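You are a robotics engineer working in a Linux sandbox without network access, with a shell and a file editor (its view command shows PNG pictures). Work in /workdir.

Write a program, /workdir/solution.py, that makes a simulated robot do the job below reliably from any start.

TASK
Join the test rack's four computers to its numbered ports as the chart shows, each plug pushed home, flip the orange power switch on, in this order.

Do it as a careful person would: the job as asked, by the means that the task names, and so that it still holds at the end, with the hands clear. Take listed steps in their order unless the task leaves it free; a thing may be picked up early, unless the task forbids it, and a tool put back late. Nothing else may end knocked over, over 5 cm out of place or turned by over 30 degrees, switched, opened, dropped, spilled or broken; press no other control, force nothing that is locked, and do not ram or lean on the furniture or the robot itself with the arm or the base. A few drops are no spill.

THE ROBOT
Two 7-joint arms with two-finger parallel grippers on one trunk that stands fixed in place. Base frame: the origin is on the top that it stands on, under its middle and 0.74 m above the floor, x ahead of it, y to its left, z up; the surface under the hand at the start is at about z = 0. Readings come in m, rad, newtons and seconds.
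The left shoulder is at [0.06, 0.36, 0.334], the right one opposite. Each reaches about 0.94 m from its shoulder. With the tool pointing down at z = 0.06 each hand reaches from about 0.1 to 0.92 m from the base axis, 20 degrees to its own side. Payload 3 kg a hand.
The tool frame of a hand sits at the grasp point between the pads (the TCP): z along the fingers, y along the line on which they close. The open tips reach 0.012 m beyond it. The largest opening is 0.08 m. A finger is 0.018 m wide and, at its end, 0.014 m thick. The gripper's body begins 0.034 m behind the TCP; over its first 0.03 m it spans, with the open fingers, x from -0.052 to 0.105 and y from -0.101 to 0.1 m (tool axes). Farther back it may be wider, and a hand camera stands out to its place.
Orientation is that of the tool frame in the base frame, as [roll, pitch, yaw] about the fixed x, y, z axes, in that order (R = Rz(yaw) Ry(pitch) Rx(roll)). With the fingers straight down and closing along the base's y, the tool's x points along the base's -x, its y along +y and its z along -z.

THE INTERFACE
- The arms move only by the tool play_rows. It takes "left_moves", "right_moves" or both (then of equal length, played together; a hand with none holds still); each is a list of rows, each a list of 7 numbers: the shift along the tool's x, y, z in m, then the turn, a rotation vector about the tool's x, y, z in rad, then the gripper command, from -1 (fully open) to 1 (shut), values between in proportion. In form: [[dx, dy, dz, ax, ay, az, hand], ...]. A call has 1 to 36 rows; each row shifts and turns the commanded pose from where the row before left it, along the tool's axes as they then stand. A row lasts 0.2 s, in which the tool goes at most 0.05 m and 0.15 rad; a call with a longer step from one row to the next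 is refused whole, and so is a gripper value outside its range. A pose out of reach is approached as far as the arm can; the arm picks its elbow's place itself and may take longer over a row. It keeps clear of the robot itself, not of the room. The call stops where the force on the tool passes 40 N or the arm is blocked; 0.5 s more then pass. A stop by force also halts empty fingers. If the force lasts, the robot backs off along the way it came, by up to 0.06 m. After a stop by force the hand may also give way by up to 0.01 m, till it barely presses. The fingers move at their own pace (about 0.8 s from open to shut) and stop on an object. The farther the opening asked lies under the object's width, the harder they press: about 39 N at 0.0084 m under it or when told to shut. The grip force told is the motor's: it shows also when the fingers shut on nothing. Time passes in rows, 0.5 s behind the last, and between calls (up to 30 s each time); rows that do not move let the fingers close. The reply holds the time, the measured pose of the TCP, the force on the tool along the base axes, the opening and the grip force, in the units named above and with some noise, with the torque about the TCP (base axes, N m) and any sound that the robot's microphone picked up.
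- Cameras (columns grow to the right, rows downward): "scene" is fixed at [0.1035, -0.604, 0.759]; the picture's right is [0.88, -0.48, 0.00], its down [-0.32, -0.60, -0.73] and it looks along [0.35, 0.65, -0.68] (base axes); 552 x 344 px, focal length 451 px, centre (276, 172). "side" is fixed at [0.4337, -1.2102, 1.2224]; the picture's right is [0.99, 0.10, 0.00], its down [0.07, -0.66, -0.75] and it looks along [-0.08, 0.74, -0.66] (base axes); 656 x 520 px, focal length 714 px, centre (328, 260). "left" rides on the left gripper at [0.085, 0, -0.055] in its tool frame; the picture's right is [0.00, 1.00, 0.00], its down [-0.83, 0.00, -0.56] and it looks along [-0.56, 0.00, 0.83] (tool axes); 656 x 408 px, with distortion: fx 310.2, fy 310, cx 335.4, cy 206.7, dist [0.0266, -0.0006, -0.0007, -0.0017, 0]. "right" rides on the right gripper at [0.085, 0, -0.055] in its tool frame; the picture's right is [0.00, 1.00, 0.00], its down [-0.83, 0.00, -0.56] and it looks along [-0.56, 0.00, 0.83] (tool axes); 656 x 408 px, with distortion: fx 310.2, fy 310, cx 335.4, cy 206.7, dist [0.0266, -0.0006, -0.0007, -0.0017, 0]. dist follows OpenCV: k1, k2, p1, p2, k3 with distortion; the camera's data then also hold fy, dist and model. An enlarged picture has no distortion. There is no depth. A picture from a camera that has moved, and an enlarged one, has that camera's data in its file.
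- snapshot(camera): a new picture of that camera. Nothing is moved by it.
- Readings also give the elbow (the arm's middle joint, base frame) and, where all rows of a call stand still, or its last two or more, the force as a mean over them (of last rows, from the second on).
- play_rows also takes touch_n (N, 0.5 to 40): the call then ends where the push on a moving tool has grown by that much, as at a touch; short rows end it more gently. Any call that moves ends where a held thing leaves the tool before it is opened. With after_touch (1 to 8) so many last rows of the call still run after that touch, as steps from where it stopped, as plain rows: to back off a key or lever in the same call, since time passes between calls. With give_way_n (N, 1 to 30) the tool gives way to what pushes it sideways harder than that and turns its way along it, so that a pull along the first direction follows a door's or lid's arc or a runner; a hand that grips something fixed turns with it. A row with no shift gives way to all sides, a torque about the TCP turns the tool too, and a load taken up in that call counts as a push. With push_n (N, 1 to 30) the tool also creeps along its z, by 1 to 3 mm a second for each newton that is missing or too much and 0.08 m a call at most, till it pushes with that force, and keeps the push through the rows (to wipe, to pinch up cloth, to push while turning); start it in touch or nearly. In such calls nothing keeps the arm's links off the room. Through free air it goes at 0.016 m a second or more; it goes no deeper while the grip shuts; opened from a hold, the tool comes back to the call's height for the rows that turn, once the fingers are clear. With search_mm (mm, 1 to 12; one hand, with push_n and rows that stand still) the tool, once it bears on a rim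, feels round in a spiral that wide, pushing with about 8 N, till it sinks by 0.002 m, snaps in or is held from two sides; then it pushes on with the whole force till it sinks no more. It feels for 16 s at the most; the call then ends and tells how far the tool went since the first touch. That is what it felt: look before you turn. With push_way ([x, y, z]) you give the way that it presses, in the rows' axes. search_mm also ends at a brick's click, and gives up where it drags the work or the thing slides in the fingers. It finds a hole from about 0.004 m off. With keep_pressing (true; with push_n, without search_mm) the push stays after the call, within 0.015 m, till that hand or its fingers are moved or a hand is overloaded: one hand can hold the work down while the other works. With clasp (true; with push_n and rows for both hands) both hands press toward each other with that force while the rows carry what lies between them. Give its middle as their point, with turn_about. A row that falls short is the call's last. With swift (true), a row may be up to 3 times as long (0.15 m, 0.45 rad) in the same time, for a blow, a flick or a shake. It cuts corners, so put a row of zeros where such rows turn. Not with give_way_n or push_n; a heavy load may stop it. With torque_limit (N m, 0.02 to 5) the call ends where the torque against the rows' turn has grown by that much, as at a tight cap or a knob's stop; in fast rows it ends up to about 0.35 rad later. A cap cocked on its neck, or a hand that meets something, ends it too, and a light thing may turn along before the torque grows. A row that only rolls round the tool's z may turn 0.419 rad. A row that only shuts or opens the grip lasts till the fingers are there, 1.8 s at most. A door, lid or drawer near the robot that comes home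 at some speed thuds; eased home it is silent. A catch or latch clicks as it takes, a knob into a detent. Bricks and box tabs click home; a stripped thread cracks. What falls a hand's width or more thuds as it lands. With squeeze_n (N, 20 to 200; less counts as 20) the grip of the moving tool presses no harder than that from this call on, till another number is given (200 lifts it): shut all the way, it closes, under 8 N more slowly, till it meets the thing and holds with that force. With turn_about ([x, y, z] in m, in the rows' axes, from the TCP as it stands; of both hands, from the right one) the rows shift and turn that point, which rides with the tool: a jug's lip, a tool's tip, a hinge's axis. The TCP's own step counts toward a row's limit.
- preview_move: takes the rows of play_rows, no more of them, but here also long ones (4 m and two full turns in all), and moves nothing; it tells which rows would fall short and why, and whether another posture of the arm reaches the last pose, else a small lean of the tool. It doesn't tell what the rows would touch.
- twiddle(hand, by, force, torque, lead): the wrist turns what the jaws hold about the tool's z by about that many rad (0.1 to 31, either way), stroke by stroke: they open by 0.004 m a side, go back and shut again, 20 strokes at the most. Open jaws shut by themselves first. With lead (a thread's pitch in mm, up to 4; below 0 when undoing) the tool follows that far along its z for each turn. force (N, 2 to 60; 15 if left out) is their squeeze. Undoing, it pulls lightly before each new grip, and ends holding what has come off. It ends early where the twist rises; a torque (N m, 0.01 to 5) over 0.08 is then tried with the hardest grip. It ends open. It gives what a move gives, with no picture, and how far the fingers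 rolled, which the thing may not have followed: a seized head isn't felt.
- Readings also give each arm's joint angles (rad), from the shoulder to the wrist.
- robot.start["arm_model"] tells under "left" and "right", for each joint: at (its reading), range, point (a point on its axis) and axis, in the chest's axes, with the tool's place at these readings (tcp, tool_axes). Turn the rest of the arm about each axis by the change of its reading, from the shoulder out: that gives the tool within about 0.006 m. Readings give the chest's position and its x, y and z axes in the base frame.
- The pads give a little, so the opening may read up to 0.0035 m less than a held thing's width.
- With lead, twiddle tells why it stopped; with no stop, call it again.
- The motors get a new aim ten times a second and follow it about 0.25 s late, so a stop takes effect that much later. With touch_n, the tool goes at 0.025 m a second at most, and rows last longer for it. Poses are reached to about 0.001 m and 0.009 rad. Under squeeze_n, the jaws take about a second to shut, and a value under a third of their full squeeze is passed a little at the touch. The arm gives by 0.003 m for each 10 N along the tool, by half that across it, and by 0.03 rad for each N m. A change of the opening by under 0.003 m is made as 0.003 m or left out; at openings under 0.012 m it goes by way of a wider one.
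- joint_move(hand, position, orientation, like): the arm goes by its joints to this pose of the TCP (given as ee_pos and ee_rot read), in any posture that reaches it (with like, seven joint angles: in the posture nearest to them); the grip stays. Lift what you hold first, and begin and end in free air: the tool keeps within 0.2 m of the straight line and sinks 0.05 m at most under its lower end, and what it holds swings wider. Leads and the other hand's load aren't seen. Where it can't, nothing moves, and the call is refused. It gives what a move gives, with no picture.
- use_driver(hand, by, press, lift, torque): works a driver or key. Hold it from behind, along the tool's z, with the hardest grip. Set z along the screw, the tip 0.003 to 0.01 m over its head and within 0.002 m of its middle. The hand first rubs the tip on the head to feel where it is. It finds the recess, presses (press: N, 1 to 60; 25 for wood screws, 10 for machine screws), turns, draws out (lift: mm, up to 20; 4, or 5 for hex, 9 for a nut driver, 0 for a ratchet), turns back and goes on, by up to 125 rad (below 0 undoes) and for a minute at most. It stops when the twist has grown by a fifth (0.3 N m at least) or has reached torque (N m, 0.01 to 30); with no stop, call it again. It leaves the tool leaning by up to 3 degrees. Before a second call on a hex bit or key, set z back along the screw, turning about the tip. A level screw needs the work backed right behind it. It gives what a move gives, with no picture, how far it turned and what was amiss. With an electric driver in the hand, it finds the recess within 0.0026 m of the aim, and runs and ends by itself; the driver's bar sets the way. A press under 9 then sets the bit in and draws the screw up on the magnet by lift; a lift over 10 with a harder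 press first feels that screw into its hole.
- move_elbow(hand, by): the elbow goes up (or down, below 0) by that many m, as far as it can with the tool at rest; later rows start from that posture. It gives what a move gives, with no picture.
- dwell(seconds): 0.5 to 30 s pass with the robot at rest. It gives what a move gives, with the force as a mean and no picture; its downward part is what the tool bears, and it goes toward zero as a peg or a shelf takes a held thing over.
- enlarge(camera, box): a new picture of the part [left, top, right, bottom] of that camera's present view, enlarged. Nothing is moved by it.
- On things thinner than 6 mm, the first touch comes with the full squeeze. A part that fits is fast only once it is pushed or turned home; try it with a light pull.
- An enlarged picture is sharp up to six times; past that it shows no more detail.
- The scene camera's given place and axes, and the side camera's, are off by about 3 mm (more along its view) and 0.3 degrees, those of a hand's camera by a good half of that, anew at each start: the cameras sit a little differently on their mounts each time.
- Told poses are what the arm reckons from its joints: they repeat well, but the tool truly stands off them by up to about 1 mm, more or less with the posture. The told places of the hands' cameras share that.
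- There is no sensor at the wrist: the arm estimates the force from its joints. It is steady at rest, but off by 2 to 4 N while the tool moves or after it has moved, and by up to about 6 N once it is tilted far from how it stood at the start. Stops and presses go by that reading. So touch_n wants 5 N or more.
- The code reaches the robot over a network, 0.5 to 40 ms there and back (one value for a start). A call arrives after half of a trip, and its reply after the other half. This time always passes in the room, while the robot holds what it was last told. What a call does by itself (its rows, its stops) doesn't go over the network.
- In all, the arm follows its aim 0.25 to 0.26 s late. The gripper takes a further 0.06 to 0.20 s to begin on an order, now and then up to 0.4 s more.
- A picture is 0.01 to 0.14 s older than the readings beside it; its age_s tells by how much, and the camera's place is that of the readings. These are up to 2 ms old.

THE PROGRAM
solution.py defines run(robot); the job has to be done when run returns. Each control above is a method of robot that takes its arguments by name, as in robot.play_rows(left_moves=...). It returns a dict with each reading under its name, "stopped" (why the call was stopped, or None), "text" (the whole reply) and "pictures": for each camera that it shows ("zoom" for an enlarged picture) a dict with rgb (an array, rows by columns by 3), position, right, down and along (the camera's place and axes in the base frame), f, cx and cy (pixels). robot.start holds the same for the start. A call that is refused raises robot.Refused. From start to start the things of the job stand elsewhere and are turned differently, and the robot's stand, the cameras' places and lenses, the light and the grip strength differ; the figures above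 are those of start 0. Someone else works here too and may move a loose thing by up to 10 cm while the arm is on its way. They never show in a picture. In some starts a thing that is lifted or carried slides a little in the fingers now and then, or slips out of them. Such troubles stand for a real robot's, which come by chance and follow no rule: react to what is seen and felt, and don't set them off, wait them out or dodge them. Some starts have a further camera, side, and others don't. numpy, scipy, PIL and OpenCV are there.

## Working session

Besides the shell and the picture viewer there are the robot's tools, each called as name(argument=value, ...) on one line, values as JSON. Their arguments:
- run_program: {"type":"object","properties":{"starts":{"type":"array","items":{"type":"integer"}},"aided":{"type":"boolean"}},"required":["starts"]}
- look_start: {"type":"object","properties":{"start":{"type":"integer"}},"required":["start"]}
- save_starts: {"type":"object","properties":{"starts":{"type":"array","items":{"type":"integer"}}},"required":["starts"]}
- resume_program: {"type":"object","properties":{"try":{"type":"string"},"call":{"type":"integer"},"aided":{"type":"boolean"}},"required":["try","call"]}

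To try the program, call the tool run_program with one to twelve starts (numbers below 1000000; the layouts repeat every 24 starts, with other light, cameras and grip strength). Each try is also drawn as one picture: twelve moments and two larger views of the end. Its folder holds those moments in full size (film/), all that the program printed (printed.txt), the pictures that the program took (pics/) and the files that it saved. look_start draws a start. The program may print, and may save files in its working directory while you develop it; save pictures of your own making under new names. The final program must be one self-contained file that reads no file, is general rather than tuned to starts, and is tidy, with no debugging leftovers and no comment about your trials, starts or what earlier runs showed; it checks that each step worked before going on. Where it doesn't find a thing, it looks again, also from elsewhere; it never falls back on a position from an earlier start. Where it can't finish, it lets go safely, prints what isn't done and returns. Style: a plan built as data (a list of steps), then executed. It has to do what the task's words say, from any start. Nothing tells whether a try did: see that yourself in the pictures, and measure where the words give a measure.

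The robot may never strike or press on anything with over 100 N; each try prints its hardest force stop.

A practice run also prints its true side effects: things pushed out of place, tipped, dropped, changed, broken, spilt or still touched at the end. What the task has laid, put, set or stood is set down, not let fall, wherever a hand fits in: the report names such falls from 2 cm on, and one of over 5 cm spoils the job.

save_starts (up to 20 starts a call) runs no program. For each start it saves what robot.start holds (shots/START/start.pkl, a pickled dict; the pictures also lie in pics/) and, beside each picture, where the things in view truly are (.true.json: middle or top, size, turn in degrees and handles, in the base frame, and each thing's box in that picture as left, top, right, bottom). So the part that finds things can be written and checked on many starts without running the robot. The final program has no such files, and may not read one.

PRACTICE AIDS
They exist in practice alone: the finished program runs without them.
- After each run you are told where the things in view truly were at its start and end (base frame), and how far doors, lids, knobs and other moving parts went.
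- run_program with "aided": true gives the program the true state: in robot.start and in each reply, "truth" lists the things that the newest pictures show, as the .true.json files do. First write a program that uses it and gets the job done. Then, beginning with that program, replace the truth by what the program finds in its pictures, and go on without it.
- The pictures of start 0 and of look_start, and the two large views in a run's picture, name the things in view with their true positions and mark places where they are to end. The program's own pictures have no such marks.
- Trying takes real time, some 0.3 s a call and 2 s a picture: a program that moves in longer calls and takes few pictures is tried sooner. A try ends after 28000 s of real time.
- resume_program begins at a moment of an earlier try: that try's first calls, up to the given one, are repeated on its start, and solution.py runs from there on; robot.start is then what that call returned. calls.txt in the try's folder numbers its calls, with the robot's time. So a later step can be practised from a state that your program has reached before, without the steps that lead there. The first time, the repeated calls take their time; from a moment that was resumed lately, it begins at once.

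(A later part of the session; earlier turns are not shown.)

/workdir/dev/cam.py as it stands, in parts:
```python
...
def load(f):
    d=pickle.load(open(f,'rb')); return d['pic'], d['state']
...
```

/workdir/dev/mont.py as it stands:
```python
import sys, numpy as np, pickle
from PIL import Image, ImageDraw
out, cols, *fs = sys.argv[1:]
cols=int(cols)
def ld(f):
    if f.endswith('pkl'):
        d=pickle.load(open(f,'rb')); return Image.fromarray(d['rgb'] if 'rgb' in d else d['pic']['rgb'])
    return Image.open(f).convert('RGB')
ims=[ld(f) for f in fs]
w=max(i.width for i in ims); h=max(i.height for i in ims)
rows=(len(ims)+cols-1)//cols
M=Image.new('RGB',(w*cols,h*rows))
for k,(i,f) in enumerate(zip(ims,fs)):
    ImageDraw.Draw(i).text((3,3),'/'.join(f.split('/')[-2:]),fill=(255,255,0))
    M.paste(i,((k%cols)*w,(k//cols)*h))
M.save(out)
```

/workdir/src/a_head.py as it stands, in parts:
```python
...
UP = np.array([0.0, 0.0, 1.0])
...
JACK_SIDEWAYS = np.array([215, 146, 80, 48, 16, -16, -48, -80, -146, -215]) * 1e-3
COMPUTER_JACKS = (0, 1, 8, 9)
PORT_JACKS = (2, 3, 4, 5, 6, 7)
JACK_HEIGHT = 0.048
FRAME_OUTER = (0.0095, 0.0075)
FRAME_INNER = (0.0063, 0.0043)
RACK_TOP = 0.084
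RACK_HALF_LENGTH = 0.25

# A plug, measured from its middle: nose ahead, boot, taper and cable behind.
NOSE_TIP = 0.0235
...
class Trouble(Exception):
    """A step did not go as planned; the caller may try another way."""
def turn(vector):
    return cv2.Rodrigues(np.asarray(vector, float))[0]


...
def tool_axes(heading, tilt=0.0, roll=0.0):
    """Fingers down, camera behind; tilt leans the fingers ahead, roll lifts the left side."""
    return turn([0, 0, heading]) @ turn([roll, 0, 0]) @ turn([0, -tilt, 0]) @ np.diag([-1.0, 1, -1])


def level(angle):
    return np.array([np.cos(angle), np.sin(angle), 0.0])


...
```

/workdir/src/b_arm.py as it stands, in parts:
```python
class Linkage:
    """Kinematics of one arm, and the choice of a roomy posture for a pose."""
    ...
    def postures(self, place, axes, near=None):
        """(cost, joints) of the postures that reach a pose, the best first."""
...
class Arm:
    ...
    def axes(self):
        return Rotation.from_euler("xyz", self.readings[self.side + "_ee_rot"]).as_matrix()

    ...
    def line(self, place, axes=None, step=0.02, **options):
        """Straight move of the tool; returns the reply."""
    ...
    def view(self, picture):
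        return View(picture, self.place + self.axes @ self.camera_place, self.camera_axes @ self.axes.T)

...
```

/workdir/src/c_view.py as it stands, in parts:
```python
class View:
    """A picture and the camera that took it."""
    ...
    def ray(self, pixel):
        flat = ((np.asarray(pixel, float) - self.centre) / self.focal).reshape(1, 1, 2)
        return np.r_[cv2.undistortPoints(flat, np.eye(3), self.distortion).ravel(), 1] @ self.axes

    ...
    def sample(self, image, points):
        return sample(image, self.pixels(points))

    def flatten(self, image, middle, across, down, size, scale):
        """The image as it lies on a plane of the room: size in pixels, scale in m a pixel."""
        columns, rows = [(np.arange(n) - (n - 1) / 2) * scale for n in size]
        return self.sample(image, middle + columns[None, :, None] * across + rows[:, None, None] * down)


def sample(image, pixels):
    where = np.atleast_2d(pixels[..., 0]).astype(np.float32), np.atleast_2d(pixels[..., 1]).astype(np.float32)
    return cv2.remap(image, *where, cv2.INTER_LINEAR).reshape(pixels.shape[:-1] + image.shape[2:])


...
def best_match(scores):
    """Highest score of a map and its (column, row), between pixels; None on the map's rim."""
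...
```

View /workdir/tmp/a.png

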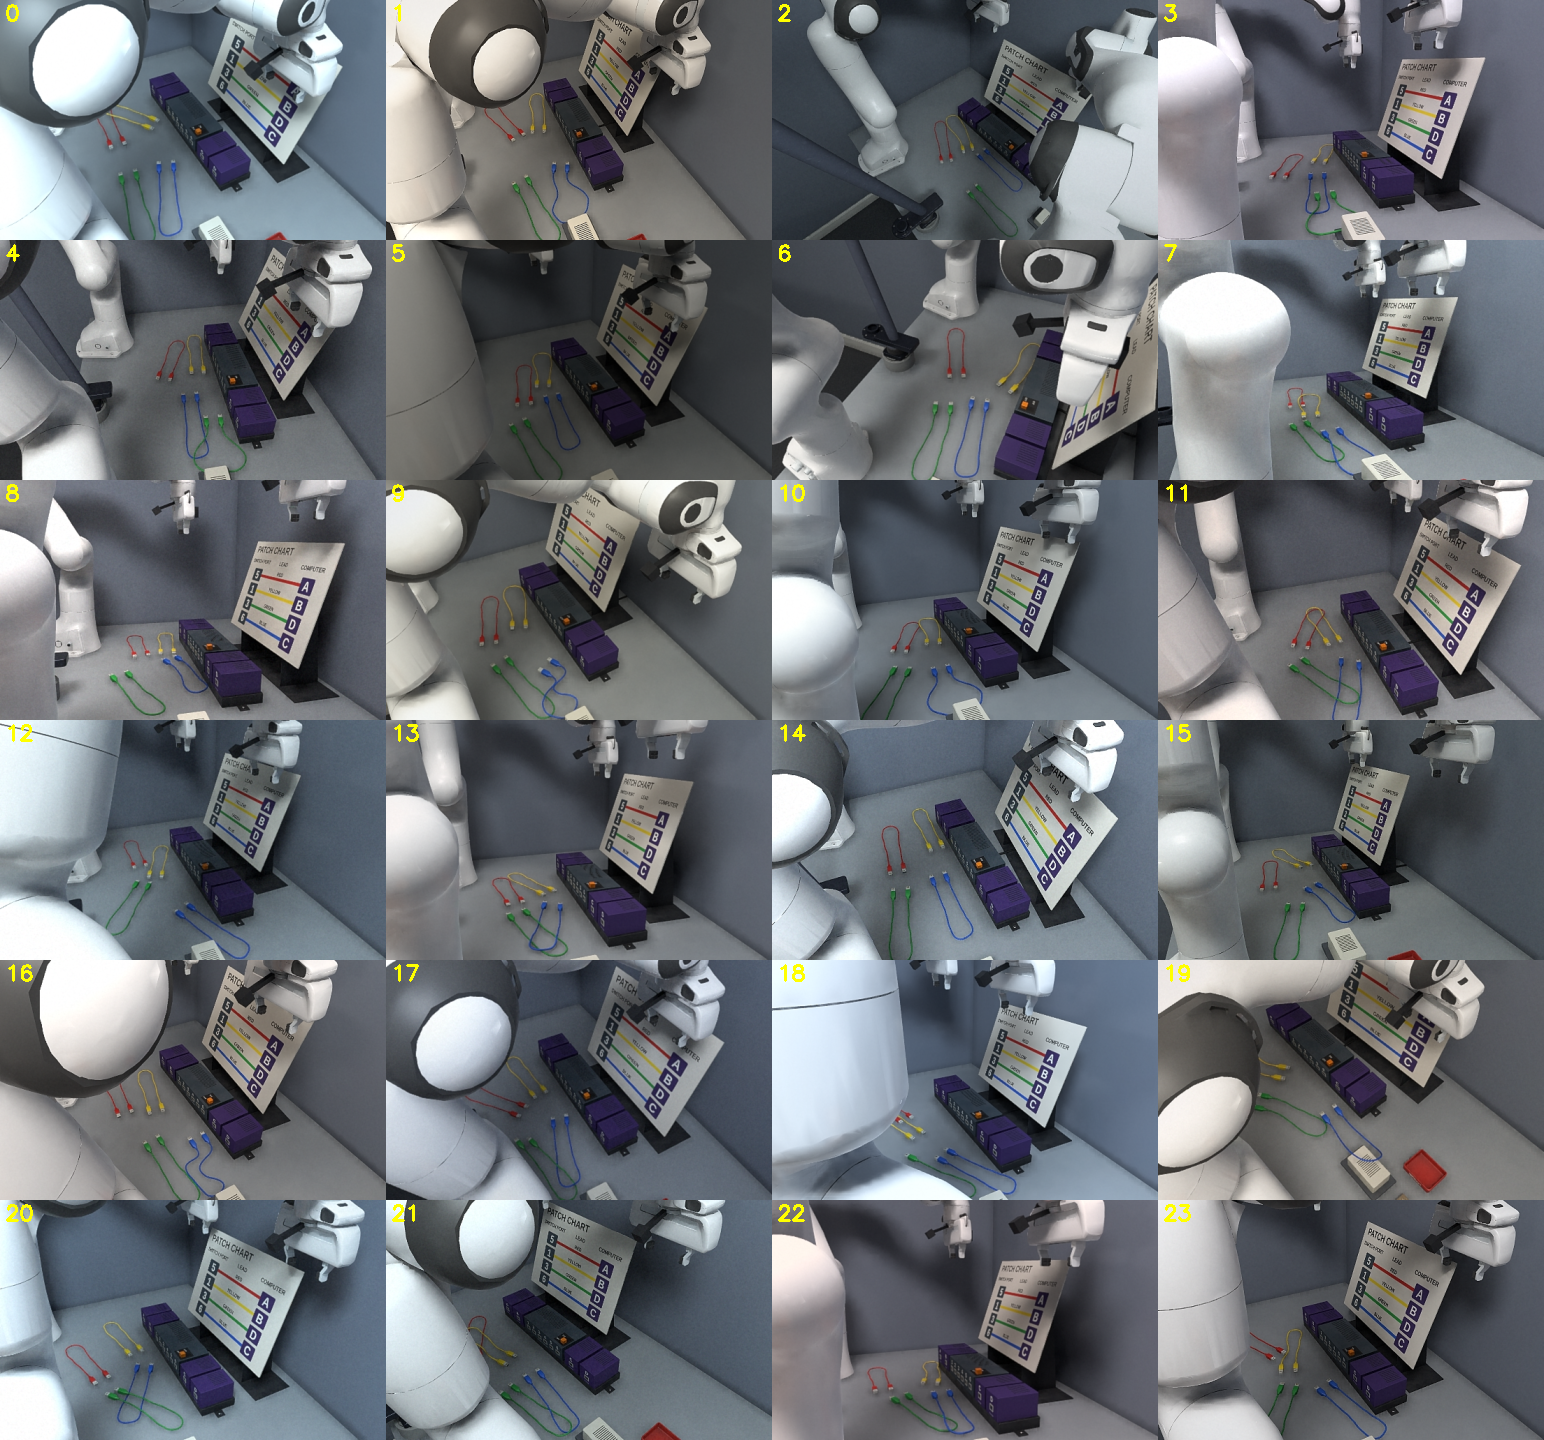

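```bash
cd /workdir; cat > dev/load.py <<'E'
import pickle, glob, sys, time
import numpy as np
np.set_printoptions(precision=3, suppress=True, linewidth=170)
for f in sorted(glob.glob('/workdir/src/[a-z]_*.py')): exec(compile(open(f).read(), f, 'exec'))
def start(s): return pickle.load(open(f'/workdir/shots/{s}/start.pkl','rb'))
def vload(f):
    d=pickle.load(open(f,'rb')); v=View.__new__(View)
    for k in ('rgb','place','axes','focal','centre','distortion'): setattr(v,k,d[k])
    return v,d
def show(name,im): cv2.imwrite('/workdir/tmp/'+name+'.png', im[:,:,::-1] if im.ndim==3 else im)
E
grep -n "joint\|TROUBLE" runs/013_start2/printed.txt | tail -22; python - <<'E'
exec(open('/workdir/dev/load.py').read())
K=Linkage(start(2),'left'); print(K.low,K.high,K.points,K.axes,sep='\n')
for p,h in [((0.237,0.148),-119),((0.285,0.235),-87),((0.276,0.307),-74)]:
    for z in (0.017,0.07,0.117):
        P=K.postures(np.r_[p,z],tool_axes(np.radians(h),0.05)); print(p,h,z,len(P))
        for c,j in P[:3]: print('   %.2f'%c,j)
L=pickle.load(open('/workdir/tmp/L.pkl','rb')); print(type(L), L[0] if not isinstance(L,dict) else list(L.items())[0])
E
```

```text
36:  43 r joint 380.9 -151.1 148.2 F 1 1 -1 w19.1 [0.6, -0.1, 0.0, 2.8, -0.0, 0.5, 0.6] 
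37:  44 r joint 347.7 -42.3 209.2 F 1 -1 -1 w19.1 [0.4, -0.1, 0.4, 2.5, 0.2, 0.9, 0.6] 
38:  46 r joint 314.8 66.0 271.1 F 0 -0 1 w19.1 [0.2, 0.1, 0.7, 2.1, 0.3, 1.2, 0.8] 
40:  48 r joint 252.8 10.3 193.9 F 1 0 -0 w79.9 [0.6, -0.1, 0.5, 2.5, 0.2, 0.8, 0.1] 
41:  50 r joint 190.0 -44.1 117.6 F -1 2 1 w79.9 [1.0, -0.1, 0.2, 3.0, -0.3, 0.2, -0.1] 
47:  58 r joint 189.2 -43.8 59.3 F 2 0 -2 w13.5 [0.9, 0.2, 0.1, 2.9, -0.7, 0.1, 0.2] 
48:  59 r joint 189.6 -43.7 69.6 F 1 1 -1 w13.2 [0.9, 0.1, 0.2, 2.9, -0.0, 0.1, -0.4] 
49:  61 r joint 270.7 18.7 69.3 F -1 0 -2 w13.2 [1.0, 0.2, 0.0, 2.6, -0.1, 0.2, 0.3] 
50:  62 r joint 353.7 81.6 69.7 F -0 0 -1 w13.2 [1.1, 0.4, -0.1, 2.3, 0.0, 0.4, 1.0] 
65:  82 r joint 381.4 80.8 149.8 F 0 -0 -1 w19.1 [1.1, 0.3, -0.1, 2.2, -0.0, 0.7, 1.0] 
66:  84 r joint 380.8 -144.4 255.4 F 1 0 -0 w19.1 [0.1, -0.4, 0.5, 2.7, 0.2, 0.9, 0.4] 
67:  86 r joint 379.9 -370.1 360.5 F 1 1 -1 w19.1 [-0.9, -1.0, 0.7, 2.6, 0.6, 1.4, -0.6] 
68:  88 l joint 347.0 217.4 315.3 F 1 -1 0 w79.9 [-0.1, -0.6, 0.5, 2.6, 0.3, 1.3, 0.1] 
69:  90 l joint 314.7 65.2 270.1 F 2 2 0 w79.9 [0.7, -0.2, 0.1, 2.4, 0.3, 1.2, 0.6] 
70:TROUBLE the arm finds no way to that pose
73:  94 l joint 315.4 65.7 270.0 F 1 1 2 w20.5 [0.7, -0.2, 0.1, 2.4, 0.3, 1.2, 0.6] 
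75:TROUBLE the arm finds no way to that pose
78:  99 l joint 346.9 218.3 329.5 F 0 -2 0 w20.1 [-0.2, -0.7, 0.5, 2.6, 0.4, 1.4, 0.1] 
79:  101 l joint 379.9 369.8 359.9 F 1 -3 -1 w20.1 [-0.9, -1.0, 0.7, 2.6, 0.6, 1.4, -0.6] 
80:  103 r joint 346.8 -152.1 314.6 F -0 0 0 w19.1 [-0.3, -0.7, 0.8, 2.5, 0.5, 1.4, 0.2] 
81:  105 r joint 315.4 65.7 269.9 F 0 -1 2 w19.1 [0.2, 0.1, 0.8, 2.1, 0.3, 1.2, 0.8] 
83:  108 r joint 405.0 -21.4 149.6 F 2 2 -1 w79.9 [0.7, 0.1, 0.0, 2.5, -0.0, 0.6, 0.8] 
[-2.862 -1.728 -2.862  0.105 -2.862 -0.576 -3.648]
[2.862 1.728 2.862 3.037 2.862 3.124 2.077]
[[0.06  0.36  0.334]
 [0.06  0.36  0.334]
 [0.029 0.36  0.648]
 [0.111 0.355 0.656]
 [0.503 0.333 0.647]
 [0.503 0.333 0.647]
 [0.591 0.328 0.54 ]]
[[ 0.     0.    -1.   ]
 [-0.004  1.     0.   ]
 [ 0.098  0.    -0.995]
 [ 0.057  0.998  0.006]
 [-0.971  0.054  0.233]
 [ 0.055  0.998 -0.   ]
 [-0.     0.     1.   ]]
(0.237, 0.148) -119 0.017 15
   1.03 [ 1.019  0.355 -0.443  2.892 -1.2   -0.214 -0.283]
   1.03 [ 0.943  0.322 -0.328  2.951 -0.9   -0.194 -0.555]
   1.05 [ 0.799  0.395 -0.22   2.672 -2.1   -0.155  0.624]
(0.237, 0.148) -119 0.07 10
   1.37 [ 1.314  0.297 -0.667  2.637 -2.4   -0.346  1.024]
   1.47 [ 1.596  0.375 -0.991  2.7   -2.1   -0.422  0.705]
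   1.62 [-0.083  0.446  1.15   2.699  2.1   -0.422 -3.2  ]
(0.237, 0.148) -119 0.117 4
   2.27 [ 1.925  0.304 -1.286  2.649 -2.4   -0.517  1.046]
   2.80 [-0.358  0.39   1.401  2.648  2.4   -0.517 -3.526]
   32.16 [-1.331  0.708  1.773  3.018 -1.2    0.696 -0.472]
(0.285, 0.235) -87 0.017 8
   1.04 [ 0.162  0.358  0.005  2.746 -2.1   -0.055  0.749]
   1.10 [ 0.508  0.342  0.247  2.745  2.1   -0.055 -2.88 ]
   1.16 [ 0.301  0.381 -0.059  2.67  -2.4   -0.103  1.13 ]
(0.285, 0.235) -87 0.07 8
   1.38 [ 0.933  0.248 -0.67   2.705 -2.4   -0.299  1.185]
   1.44 [ 1.22   0.309 -1.004  2.77  -2.1   -0.358  0.853]
   1.57 [-0.264  0.298  0.936  2.705  2.4   -0.299 -3.298]
(0.285, 0.235) -87 0.117 2
   2.19 [ 1.693  0.275 -1.433  2.717 -2.4   -0.483  1.212]
   4.99 [-0.832  0.357  1.517  2.717  2.4   -0.483 -3.309]
(0.276, 0.307) -74 0.017 4
   1.11 [ 0.789  0.297 -0.21   2.867  2.1    0.108 -2.803]
   1.19 [-0.215  0.345  0.123  2.782 -2.4   -0.011  1.009]
   1.28 [ 0.319  0.321  0.142  2.782  2.4   -0.011 -3.239]
(0.276, 0.307) -74 0.07 6
   1.47 [ 0.647  0.174 -0.694  2.818 -2.4   -0.238  1.084]
   1.63 [ 0.964  0.214 -1.071  2.887 -2.1   -0.275  0.73 ]
   1.86 [-0.623  0.228  1.054  2.818  2.4   -0.238 -3.292]
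(0.276, 0.307) -74 0.117 2
   2.46 [ 1.696  0.253 -1.736  2.831 -2.4   -0.449  1.118]
   7.78 [-1.32   0.341  1.755  2.83   2.4   -0.449 -3.308]
<class 'dict'> (0, [('air station hood', (0.325, -0.32, 0.032), '-90.0'), ('blue plug', (0.297, -0.027, 0.006), '-22.0'), ('blue plug', (0.338, -0.044, 0.006), '-22.0'), ('green plug', (0.184, -0.013, 0.006), '-9.0'), ('green plug', (0.227, -0.021, 0.006), '-9.0'), ('orange power switch', (0.436, -0.021, 0.089), 'None'), ('patch chart', (0.644, -0.033, 0.187), '-91.0'), ('red plug', (0.197, 0.14, 0.006), '176.0'), ('red plug', (0.24, 0.135, 0.006), '179.0'), ('scrap tray', (0.44, -0.412, 0.011), '-90.0'), ('yellow plug', (0.336, 0.154, 0.006), '-146.0'), ('yellow plug', (0.37, 0.183, 0.006), '-150.0')])
```

```bash
cd /workdir; python - <<'E'
exec(open('/workdir/dev/load.py').read())
ims=[]
for f in sorted(glob.glob('runs/013_start*/v*_hzoom.pkl'))[:4]:
    v,d=vload(f)
    T=min([t for t in d['truth'] if 'plug' in t['name']],key=lambda t:np.linalg.norm(np.array(t['centre'])[:2]-d['tcp'][:2]))
    print(f,T,d['tcp'])
    h=np.radians(T['yaw']+90); c=np.array(T['centre']); a=level(h); b=level(h-np.pi/2)
    col=[]
    for z in (0.012,0.010,0.006):
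        c[2]=z; im=v.flatten(v.rgb,c,a,b,(700,200),0.0001).copy()
        for s in range(-30,31,5): cv2.line(im,(350+s*10,0),(350+s*10,200 if s%10==0 else 20),(255,0,255),1)
        for s in (-7,0,7): cv2.line(im,(0,100+s*10),(700,100+s*10),(255,255,0),1)
        col.append(im)
    ims.append(np.vstack(col))
show('a',np.vstack([np.hstack(ims[:2]),np.hstack(ims[2:4])]))
E
python dev/mont.py tmp/b.png 3 $(ls runs/013_start*/v*_nose.pkl | head -9)
```

```text
runs/013_start18/v009_hzoom.pkl {'name': 'green plug', 'centre': [0.217, 0.08, 0.006], 'size': [0.014, 0.012, 0.047], 'yaw': 32.0, 'tilt': 90, 'foot_top_z': [0.0, 0.012]} [0.219 0.077 0.115]
runs/013_start18/v016_hzoom.pkl {'name': 'green plug', 'centre': [0.185, 0.05, 0.006], 'size': [0.014, 0.012, 0.047], 'yaw': 3.0, 'tilt': 90, 'foot_top_z': [0.0, 0.012]} [0.185 0.046 0.118]
runs/013_start2/v009_hzoom.pkl {'name': 'green plug', 'centre': [0.234, -0.04, 0.006], 'size': [0.014, 0.012, 0.047], 'yaw': 1.0, 'tilt': 90, 'foot_top_z': [0.0, 0.012]} [ 0.234 -0.044  0.116]
runs/013_start2/v016_hzoom.pkl {'name': 'green plug', 'centre': [0.19, -0.04, 0.006], 'size': [0.014, 0.012, 0.047], 'yaw': 0.0, 'tilt': 90, 'foot_top_z': [0.0, 0.012]} [ 0.19  -0.044  0.117]
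```

View /workdir/tmp/a.png

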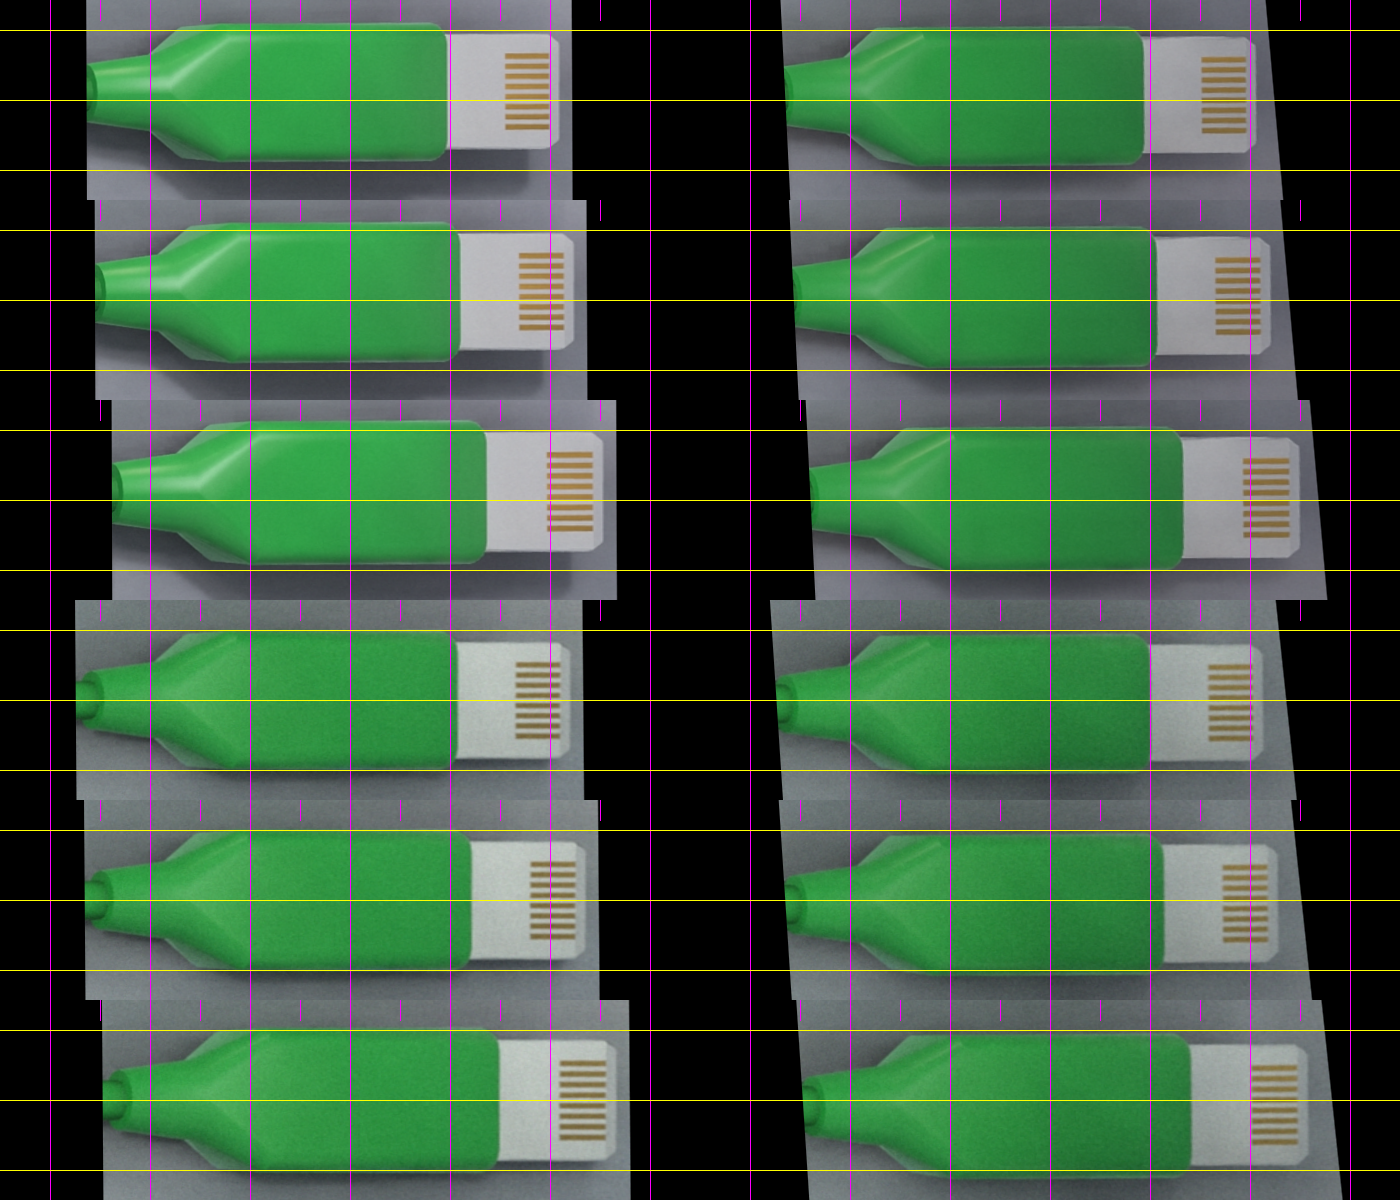

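View /workdir/tmp/b.png

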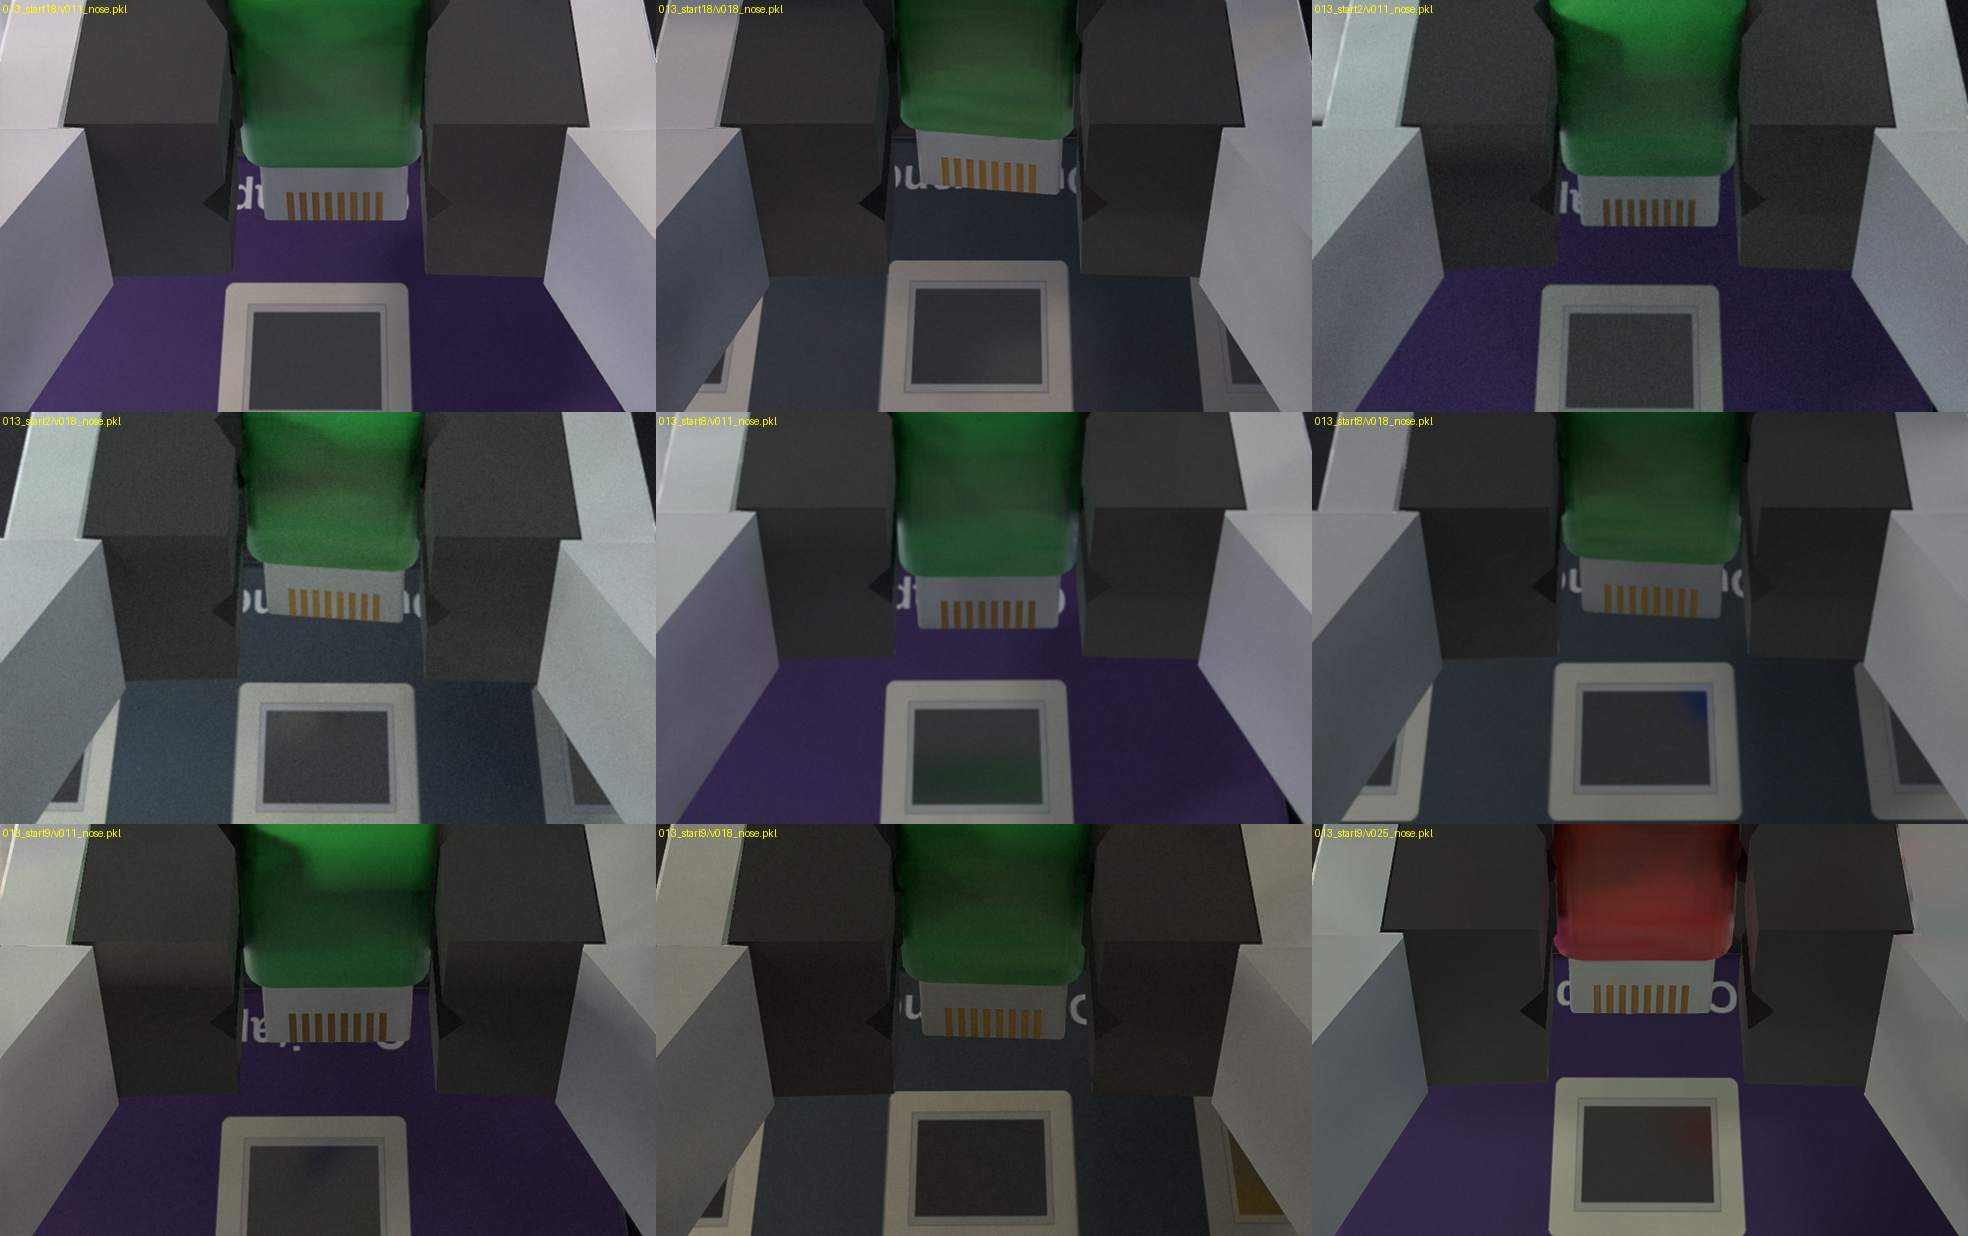

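```bash
cd /workdir; cat > src/d_rack.py <<'E'
def colour_maps(rgb):
    """For each lead's colour, how surely each pixel has it (0 to 1)."""
    image = cv2.GaussianBlur(rgb.astype(np.float32), (0, 0), 0.6)
    some = image[::4, ::4].reshape(-1, 3) + 1
    grey = some[(some.min(1) > 0.7 * some.max(1)) & (some.max(1) > 30)]
    if len(grey):
        image /= np.median(grey / grey.mean(1, keepdims=True), axis=0)
    hue, saturation, value = cv2.split(cv2.cvtColor(image, cv2.COLOR_RGB2HSV))
    vivid = np.clip((saturation * value / (value + 12) - 0.18) / 0.36, 0, 1)
    return {name: vivid * np.clip((22 - abs((hue - own + 180) % 360 - 180)) / 6, 0, 1)
            for name, own in LEAD_HUES.items()}


def paleness(rgb):
    return np.sqrt(rgb.min(2).astype(np.float32))


def frame_pattern(sideways, scale):
    """How jack frames at these places look on the rack's face, at so many m a pixel."""
    size = np.array([2 * max(abs(sideways)) + 0.025, 0.019]) // scale
    across, down = [(np.arange(4 * n) - (4 * n - 1) / 2) * scale / 4 for n in size]
    across, down = abs(across[:, None] + sideways).min(1), abs(down)[:, None]
    frames = [(across < half[0]) & (down < half[1]) for half in (FRAME_OUTER, FRAME_INNER)]
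    pattern = (frames[0] & ~frames[1]).astype(np.float32)
    return cv2.GaussianBlur(cv2.resize(pattern, size.astype(int), interpolation=cv2.INTER_AREA), (0, 0), 0.8)


class Rack:
    """The rack's place: the middle of its face at table height, and its heading."""

    def __init__(self, origin, heading):
        self.origin, self.heading = origin, heading
        self.axes = turn([0, 0, heading])
        self.inward, self.left = self.axes.T[:2]

    def point(self, depth, sideways, height):
        return self.origin + self.axes @ [depth, sideways, height]

    def local(self, points):
        """Depth behind the face (below 0 in front of it), distance to the left, height."""
        return (points - self.origin) @ self.axes

    def jack(self, number):
        return self.point(0, JACK_SIDEWAYS[number], JACK_HEIGHT)

    def match(self, view, image, middle, pattern, scale, reach):
        """Score and place of the pattern on the face, within reach (across, up) of a point."""
        margin = (np.array(reach) / scale).astype(int)
        face = view.flatten(image, middle, -self.left, -UP, pattern.shape[::-1] + 2 * margin, scale)
        score, where = best_match(cv2.matchTemplate(face, pattern, cv2.TM_CCOEFF_NORMED))
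        if where is None:
            return 0.0, middle
        across, down = (where - margin) * scale
        return score, middle - across * self.left - down * UP

    def spot_jack(self, view, number):
        """Where a jack is seen on the plane of the face, or None."""
        score, place = self.match(view, paleness(view.rgb), self.jack(number),
                                  frame_pattern(np.zeros(1), 2.5e-4), 2.5e-4, (0.008, 0.008))
        return place if score > 0.55 else None


def find_rack(view):
    """Search the picture for the row of ten jacks, then fit the rack to the single ones."""
    pale, pattern, found = paleness(view.rgb), frame_pattern(JACK_SIDEWAYS, 0.0015), []
    for heading in np.linspace(-0.15, 0.15, 11):
        for distance in np.arange(0.1, 0.36, 0.004):
            rack = Rack(view.place * [1, 1, 0] + distance * level(heading), heading)
            score, middle = rack.match(view, pale, rack.point(0, 0, JACK_HEIGHT), pattern, 0.0015, (0.2, 0.004))
            found.append((score, Rack(middle * [1, 1, 0], heading)))
    score, rack = max(found, key=lambda item: item[0])
    if score < 0.4:
        raise Trouble("the rack's jacks are not in view")
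    for _ in range(2):
        seen = {number: place for number in range(len(JACK_SIDEWAYS))
                if (place := rack.spot_jack(view, number)) is not None}
        if len(seen) < 6:
            raise Trouble("too few of the rack's jacks are in view")

        def misses(pose):
            trial = Rack(np.r_[pose[:2], 0], pose[2])
            return np.ravel([view.pixels(trial.jack(n)) - view.pixels(place) for n, place in seen.items()])

        pose = least_squares(misses, [*rack.origin[:2], rack.heading], loss="soft_l1", x_scale=1e-3).x
        rack = Rack(np.r_[pose[:2], 0], pose[2])
    return rack


def glyph(patch):
    """The pale sign nearest the middle of a dark patch, cropped and scaled for comparison."""
    rows, columns = patch.shape
    core = patch[rows // 4:-rows // 4, columns // 4:-columns // 4]
    dark, light = np.percentile(core, [10, 95])
    _, labels, boxes, middles = cv2.connectedComponentsWithStats((patch > (dark + light) / 2).astype(np.uint8))
    signs = [n for n, (left, top, width, height, _) in enumerate(boxes)
             if n and height > rows / 5 and min(left, top, columns - left - width, rows - top - height) > 0]
    if not signs:
        raise Trouble("a label cannot be read")
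    sign = min(signs, key=lambda n: np.hypot(*(middles[n] - [columns / 2, rows / 2])))
    left, top, width, height, _ = boxes[sign]
    shape = (labels[top:top + height, left:left + width] == sign).astype(np.float32)
    shape = cv2.GaussianBlur(cv2.resize(shape, (24, 32), interpolation=cv2.INTER_AREA), (0, 0), 1.2).ravel()
    shape -= shape.mean()
    return shape / (np.linalg.norm(shape) + 1e-6)


def rack_label(view, rack, number):
    middle = rack.point(0, JACK_SIDEWAYS[number], LABEL_HEIGHT)
    return glyph(view.flatten(paleness(view.rgb), middle, -rack.left, -UP, (104, 104), 2.5e-4))


def chart_lines(view, rack):
    """Pixels of the left and right end of each coloured line on the chart, the top one first."""
    lines = {}
    for name, colour in colour_maps(view.rgb).items():
        count, labels, boxes, _ = cv2.connectedComponentsWithStats((colour > 0.5).astype(np.uint8))
        for part in sorted(range(1, count), key=lambda n: -boxes[n, 4])[:4]:
            pixels = np.argwhere(labels == part)[:, ::-1].astype(float)
            middle = pixels.mean(0)
            along, across = np.linalg.eigh(np.cov(pixels.T, bias=True))[1].T[::-1]
            spread = (pixels - middle) @ along
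            ends = [middle + end * along for end in (spread.min(), spread.max())]
            if np.ptp(spread) > max(60, 40 * np.std((pixels - middle) @ across)):
                lines[name] = sorted(ends, key=lambda end: -view.ray(end) @ rack.left)
                break
    if len(lines) < len(LEAD_HUES):
        raise Trouble("the chart's lines are not all in view")
    return dict(sorted(lines.items(), key=lambda line: -view.ray(np.mean(line[1], 0))[2]))


def read_chart(view, rack, labels):
    """For each lead's colour, the jacks (computer, port) whose labels stand at its line's ends."""
    lines = chart_lines(view, rack)
    corners = np.array([[end, row] for row in range(len(lines)) for end in (0, 1)], float)
    ends = np.reshape(list(lines.values()), (-1, 2))
    mapping = cv2.findHomography(corners, ends)[0]
    if mapping is None or abs(cv2.perspectiveTransform(corners[None], mapping)[0] - ends).max() > 6:
        raise Trouble("a part of the chart is hidden")
    tile = np.stack(np.meshgrid(np.linspace(-0.12, 0.12, 96), np.linspace(-0.45, 0.45, 96)), -1)
    pale = paleness(view.rgb)
    columns = [np.array([glyph(sample(pale, cv2.perspectiveTransform(tile + [across, row], mapping)))
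                         for row in range(len(lines))]) @ np.transpose(labels) for across in (-0.115, 1.115)]
    columns.sort(key=lambda likeness: -likeness[:, COMPUTER_JACKS].max(1).sum())
    chosen = []
    for likeness, jacks in zip(columns, (COMPUTER_JACKS, PORT_JACKS)):
        rows, best = linear_sum_assignment(likeness[:, jacks], maximize=True)
        if likeness[:, jacks][rows, best].min() < 0.75:
            raise Trouble("the chart's signs are not clear")
        chosen.append([jacks[n] for n in best])
    read_chart.columns = columns
    return dict(zip(lines, zip(*chosen)))


E
python - <<'E'
import re
s=open('/workdir/src/a_head.py').read()
s=s.replace("RACK_TOP = 0.084\n","LABEL_HEIGHT = 0.069\nRACK_TOP = 0.084\n").replace("# A plug, measured",'LEAD_HUES = {"red": 0, "yellow": 48, "green": 128, "blue": 222}\n\n# A plug, measured')
open('/workdir/src/a_head.py','w').write(s)
E
python - <<'E'
exec(open('/workdir/dev/load.py').read())
for run in sorted(glob.glob('runs/013_start*')):
    for f in ('v002_rack','v003_rack'):
        v,d=vload(f'{run}/{f}.pkl'); t=time.time(); rack=find_rack(v)
        sw=[t['centre'] for t in d['truth'] if 'switch' in t['name']]
        print(run,rack.origin*1e3,'%.4f'%rack.heading,sw,'%.1fs'%(time.time()-t))
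    print(np.array([rack.local(rack.spot_jack(v,n))-[0,JACK_SIDEWAYS[n],JACK_HEIGHT] for n in range(10)])[:,1:].T*1e3)
    Z=[vload(f'{run}/v00{k}_label.pkl')[0] for k in (4,5,6)]
    for lab in ([rack_label(Z[0 if n<2 else 1 if n<8 else 2],rack,n) for n in range(10)],[rack_label(v,rack,n) for n in range(10)]):
      for f in ('v000_chart','v001_chartz'):
        try:
            print(read_chart(vload(f'{run}/{f}.pkl')[0],rack,lab), *[np.sort(c,1)[:,-2:].round(2).tolist() for c in read_chart.columns])
        except Trouble as e: print(f,e)
show('a',np.hstack([Z[0 if n<2 else 1 if n<8 else 2].flatten(Z[0 if n<2 else 1 if n<8 else 2].rgb,rack.point(0,JACK_SIDEWAYS[n],LABEL_HEIGHT),-rack.left,-UP,(104,104),2.5e-4) for n in range(10)]))
E
```

```text
runs/013_start18 [414.126 164.175   0.   ] -0.0030 [[0.436, 0.079, 0.089]] 1.1s
runs/013_start18 [414.255 164.717   0.   ] 0.0000 [[0.436, 0.079, 0.089]] 1.1s
[[ 0.166 -0.517 -0.272 -0.17  -0.084  0.09   0.15   0.307  0.515 -0.216]
 [-0.078 -0.11  -0.171 -0.144 -0.092 -0.015  0.046 -0.007 -0.135 -0.194]]
{'red': (0, 6), 'yellow': (1, 2), 'green': (9, 4), 'blue': (8, 7)} [[0.5299999713897705, 0.9900000095367432], [0.6600000262260437, 0.9900000095367432], [0.6600000262260437, 0.9800000190734863], [0.6299999952316284, 0.9700000286102295]] [[0.7200000286102295, 0.9700000286102295], [0.4300000071525574, 0.9599999785423279], [0.5299999713897705, 0.9800000190734863], [0.6200000047683716, 0.9599999785423279]]
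{'red': (0, 6), 'yellow': (1, 2), 'green': (9, 4), 'blue': (8, 7)} [[0.5099999904632568, 0.9900000095367432], [0.6700000166893005, 0.9800000190734863], [0.6600000262260437, 0.9900000095367432], [0.6399999856948853, 0.9900000095367432]] [[0.699999988079071, 0.9900000095367432], [0.4000000059604645, 0.9900000095367432], [0.5099999904632568, 0.9900000095367432], [0.6700000166893005, 0.9700000286102295]]
{'red': (0, 6), 'yellow': (1, 2), 'green': (9, 4), 'blue': (8, 7)} [[0.5600000023841858, 0.9800000190734863], [0.6200000047683716, 0.949999988079071], [0.6399999856948853, 0.9900000095367432], [0.5899999737739563, 0.9800000190734863]] [[0.6399999856948853, 0.9599999785423279], [0.4399999976158142, 0.9599999785423279], [0.5799999833106995, 0.9599999785423279], [0.6800000071525574, 0.9599999785423279]]
{'red': (0, 6), 'yellow': (1, 2), 'green': (9, 4), 'blue': (8, 7)} [[0.5299999713897705, 0.9599999785423279], [0.5899999737739563, 0.9100000262260437], [0.6200000047683716, 0.9599999785423279], [0.5600000023841858, 0.9399999976158142]] [[0.5699999928474426, 0.949999988079071], [0.4099999964237213, 0.949999988079071], [0.5600000023841858, 0.9700000286102295], [0.7200000286102295, 0.9399999976158142]]
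runs/013_start2 [415.833  64.946   0.   ] 0.0088 [[0.436, -0.021, 0.089]] 1.1s
runs/013_start2 [416.108  65.088   0.   ] 0.0077 [[0.436, -0.021, 0.089]] 1.1s
[[ 0.985  0.205  0.195  0.17   0.147  0.049 -0.057 -0.139 -0.446 -1.871]
 [ 0.095  0.245  0.282  0.316  0.317  0.381  0.417  0.393  0.294  0.301]]
{'red': (0, 6), 'yellow': (1, 2), 'green': (9, 4), 'blue': (8, 7)} [[0.5600000023841858, 0.9800000190734863], [0.6600000262260437, 0.9100000262260437], [0.6100000143051147, 0.9599999785423279], [0.5799999833106995, 0.9399999976158142]] [[0.6700000166893005, 0.9300000071525574], [0.47999998927116394, 0.9800000190734863], [0.5199999809265137, 0.9700000286102295], [0.5699999928474426, 0.9399999976158142]]
{'red': (0, 6), 'yellow': (1, 2), 'green': (9, 4), 'blue': (8, 7)} [[0.550000011920929, 0.9900000095367432], [0.6899999976158142, 0.9900000095367432], [0.6700000166893005, 1.0], [0.6299999952316284, 0.9900000095367432]] [[0.6600000262260437, 0.9700000286102295], [0.4699999988079071, 0.9900000095367432], [0.5400000214576721, 0.9800000190734863], [0.6499999761581421, 0.9900000095367432]]
{'red': (0, 6), 'yellow': (1, 2), 'green': (9, 4), 'blue': (8, 7)} [[0.5199999809265137, 0.9399999976158142], [0.5600000023841858, 0.9399999976158142], [0.5899999737739563, 0.9300000071525574], [0.47999998927116394, 0.9800000190734863]] [[0.6299999952316284, 0.8899999856948853], [0.5699999928474426, 0.9300000071525574], [0.6100000143051147, 0.9599999785423279], [0.7300000190734863, 0.9200000166893005]]
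{'red': (0, 6), 'yellow': (1, 2), 'green': (9, 4), 'blue': (8, 7)} [[0.49000000953674316, 0.9100000262260437], [0.5400000214576721, 0.8399999737739563], [0.550000011920929, 0.8600000143051147], [0.5199999809265137, 0.9399999976158142]] [[0.5799999833106995, 0.8500000238418579], [0.550000011920929, 0.9100000262260437], [0.6100000143051147, 0.9200000166893005], [0.7400000095367432, 0.8600000143051147]]
runs/013_start8 [414.873 115.234   0.   ] 0.0002 [[0.436, 0.029, 0.089]] 1.1s
runs/013_start8 [414.315 115.095   0.   ] 0.0003 [[0.436, 0.029, 0.089]] 1.0s
[[ 0.713 -0.088  0.048  0.072  0.065  0.094  0.049  0.05  -0.055 -1.228]
 [-0.011  0.167  0.304  0.16   0.084  0.17   0.298  0.289  0.232  0.215]]
{'red': (0, 6), 'yellow': (1, 2), 'green': (9, 4), 'blue': (8, 7)} [[0.5600000023841858, 0.9700000286102295], [0.6800000071525574, 0.9300000071525574], [0.6100000143051147, 0.9800000190734863], [0.6100000143051147, 0.949999988079071]] [[0.6299999952316284, 0.9300000071525574], [0.44999998807907104, 0.9700000286102295], [0.46000000834465027, 0.9399999976158142], [0.5199999809265137, 0.8799999952316284]]
{'red': (0, 6), 'yellow': (1, 2), 'green': (9, 4), 'blue': (8, 7)} [[0.5400000214576721, 0.9900000095367432], [0.6600000262260437, 0.9700000286102295], [0.6100000143051147, 0.9900000095367432], [0.6100000143051147, 0.9900000095367432]] [[0.6100000143051147, 0.9800000190734863], [0.4300000071525574, 0.9900000095367432], [0.5299999713897705, 0.9900000095367432], [0.6700000166893005, 0.9900000095367432]]
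{'red': (0, 6), 'yellow': (1, 2), 'green': (9, 4), 'blue': (8, 7)} [[0.5799999833106995, 0.949999988079071], [0.5400000214576721, 0.9300000071525574], [0.5799999833106995, 0.9399999976158142], [0.5799999833106995, 0.9700000286102295]] [[0.6299999952316284, 0.8999999761581421], [0.5699999928474426, 0.9700000286102295], [0.5799999833106995, 0.9100000262260437], [0.6899999976158142, 0.9399999976158142]]
{'red': (0, 6), 'yellow': (1, 2), 'green': (9, 4), 'blue': (8, 7)} [[0.5299999713897705, 0.9100000262260437], [0.49000000953674316, 0.8600000143051147], [0.5400000214576721, 0.8799999952316284], [0.5299999713897705, 0.8799999952316284]] [[0.6000000238418579, 0.8299999833106995], [0.5199999809265137, 0.9300000071525574], [0.5400000214576721, 0.800000011920929], [0.699999988079071, 0.7599999904632568]]
runs/013_start9 [414.572  14.146   0.   ] -0.0023 [[0.436, -0.071, 0.089]] 1.1s
runs/013_start9 [415.077  14.061   0.   ] -0.0032 [[0.436, -0.071, 0.089]] 1.1s
[[ 0.379 -0.318 -0.059 -0.019  0.057  0.124  0.167  0.2    0.233 -0.786]
 [ 0.066  0.014  0.007  0.03  -0.005  0.018  0.064  0.093  0.25   0.291]]
{'red': (0, 6), 'yellow': (1, 2), 'green': (9, 4), 'blue': (8, 7)} [[0.5400000214576721, 0.9900000095367432], [0.6600000262260437, 0.9800000190734863], [0.6100000143051147, 0.9800000190734863], [0.6299999952316284, 0.9700000286102295]] [[0.7200000286102295, 0.9800000190734863], [0.41999998688697815, 0.9800000190734863], [0.5099999904632568, 0.9900000095367432], [0.6800000071525574, 0.9800000190734863]]
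{'red': (0, 6), 'yellow': (1, 2), 'green': (9, 4), 'blue': (8, 7)} [[0.5, 0.9900000095367432], [0.6600000262260437, 0.9900000095367432], [0.6700000166893005, 1.0], [0.6499999761581421, 0.9900000095367432]] [[0.6899999976158142, 0.9800000190734863], [0.4300000071525574, 0.9800000190734863], [0.5199999809265137, 1.0], [0.7200000286102295, 1.0]]
{'red': (0, 6), 'yellow': (1, 2), 'green': (9, 4), 'blue': (8, 7)} [[0.5699999928474426, 0.9800000190734863], [0.6200000047683716, 0.9800000190734863], [0.6899999976158142, 0.9900000095367432], [0.5699999928474426, 0.9900000095367432]] [[0.7099999785423279, 0.949999988079071], [0.4699999988079071, 0.9800000190734863], [0.5299999713897705, 0.9700000286102295], [0.6899999976158142, 0.949999988079071]]
{'red': (0, 6), 'yellow': (1, 2), 'green': (9, 4), 'blue': (8, 7)} [[0.5199999809265137, 0.9700000286102295], [0.5899999737739563, 0.949999988079071], [0.699999988079071, 0.9700000286102295], [0.5699999928474426, 0.9800000190734863]] [[0.6700000166893005, 0.9399999976158142], [0.4699999988079071, 0.9700000286102295], [0.550000011920929, 0.9700000286102295], [0.6700000166893005, 0.9599999785423279]]
```

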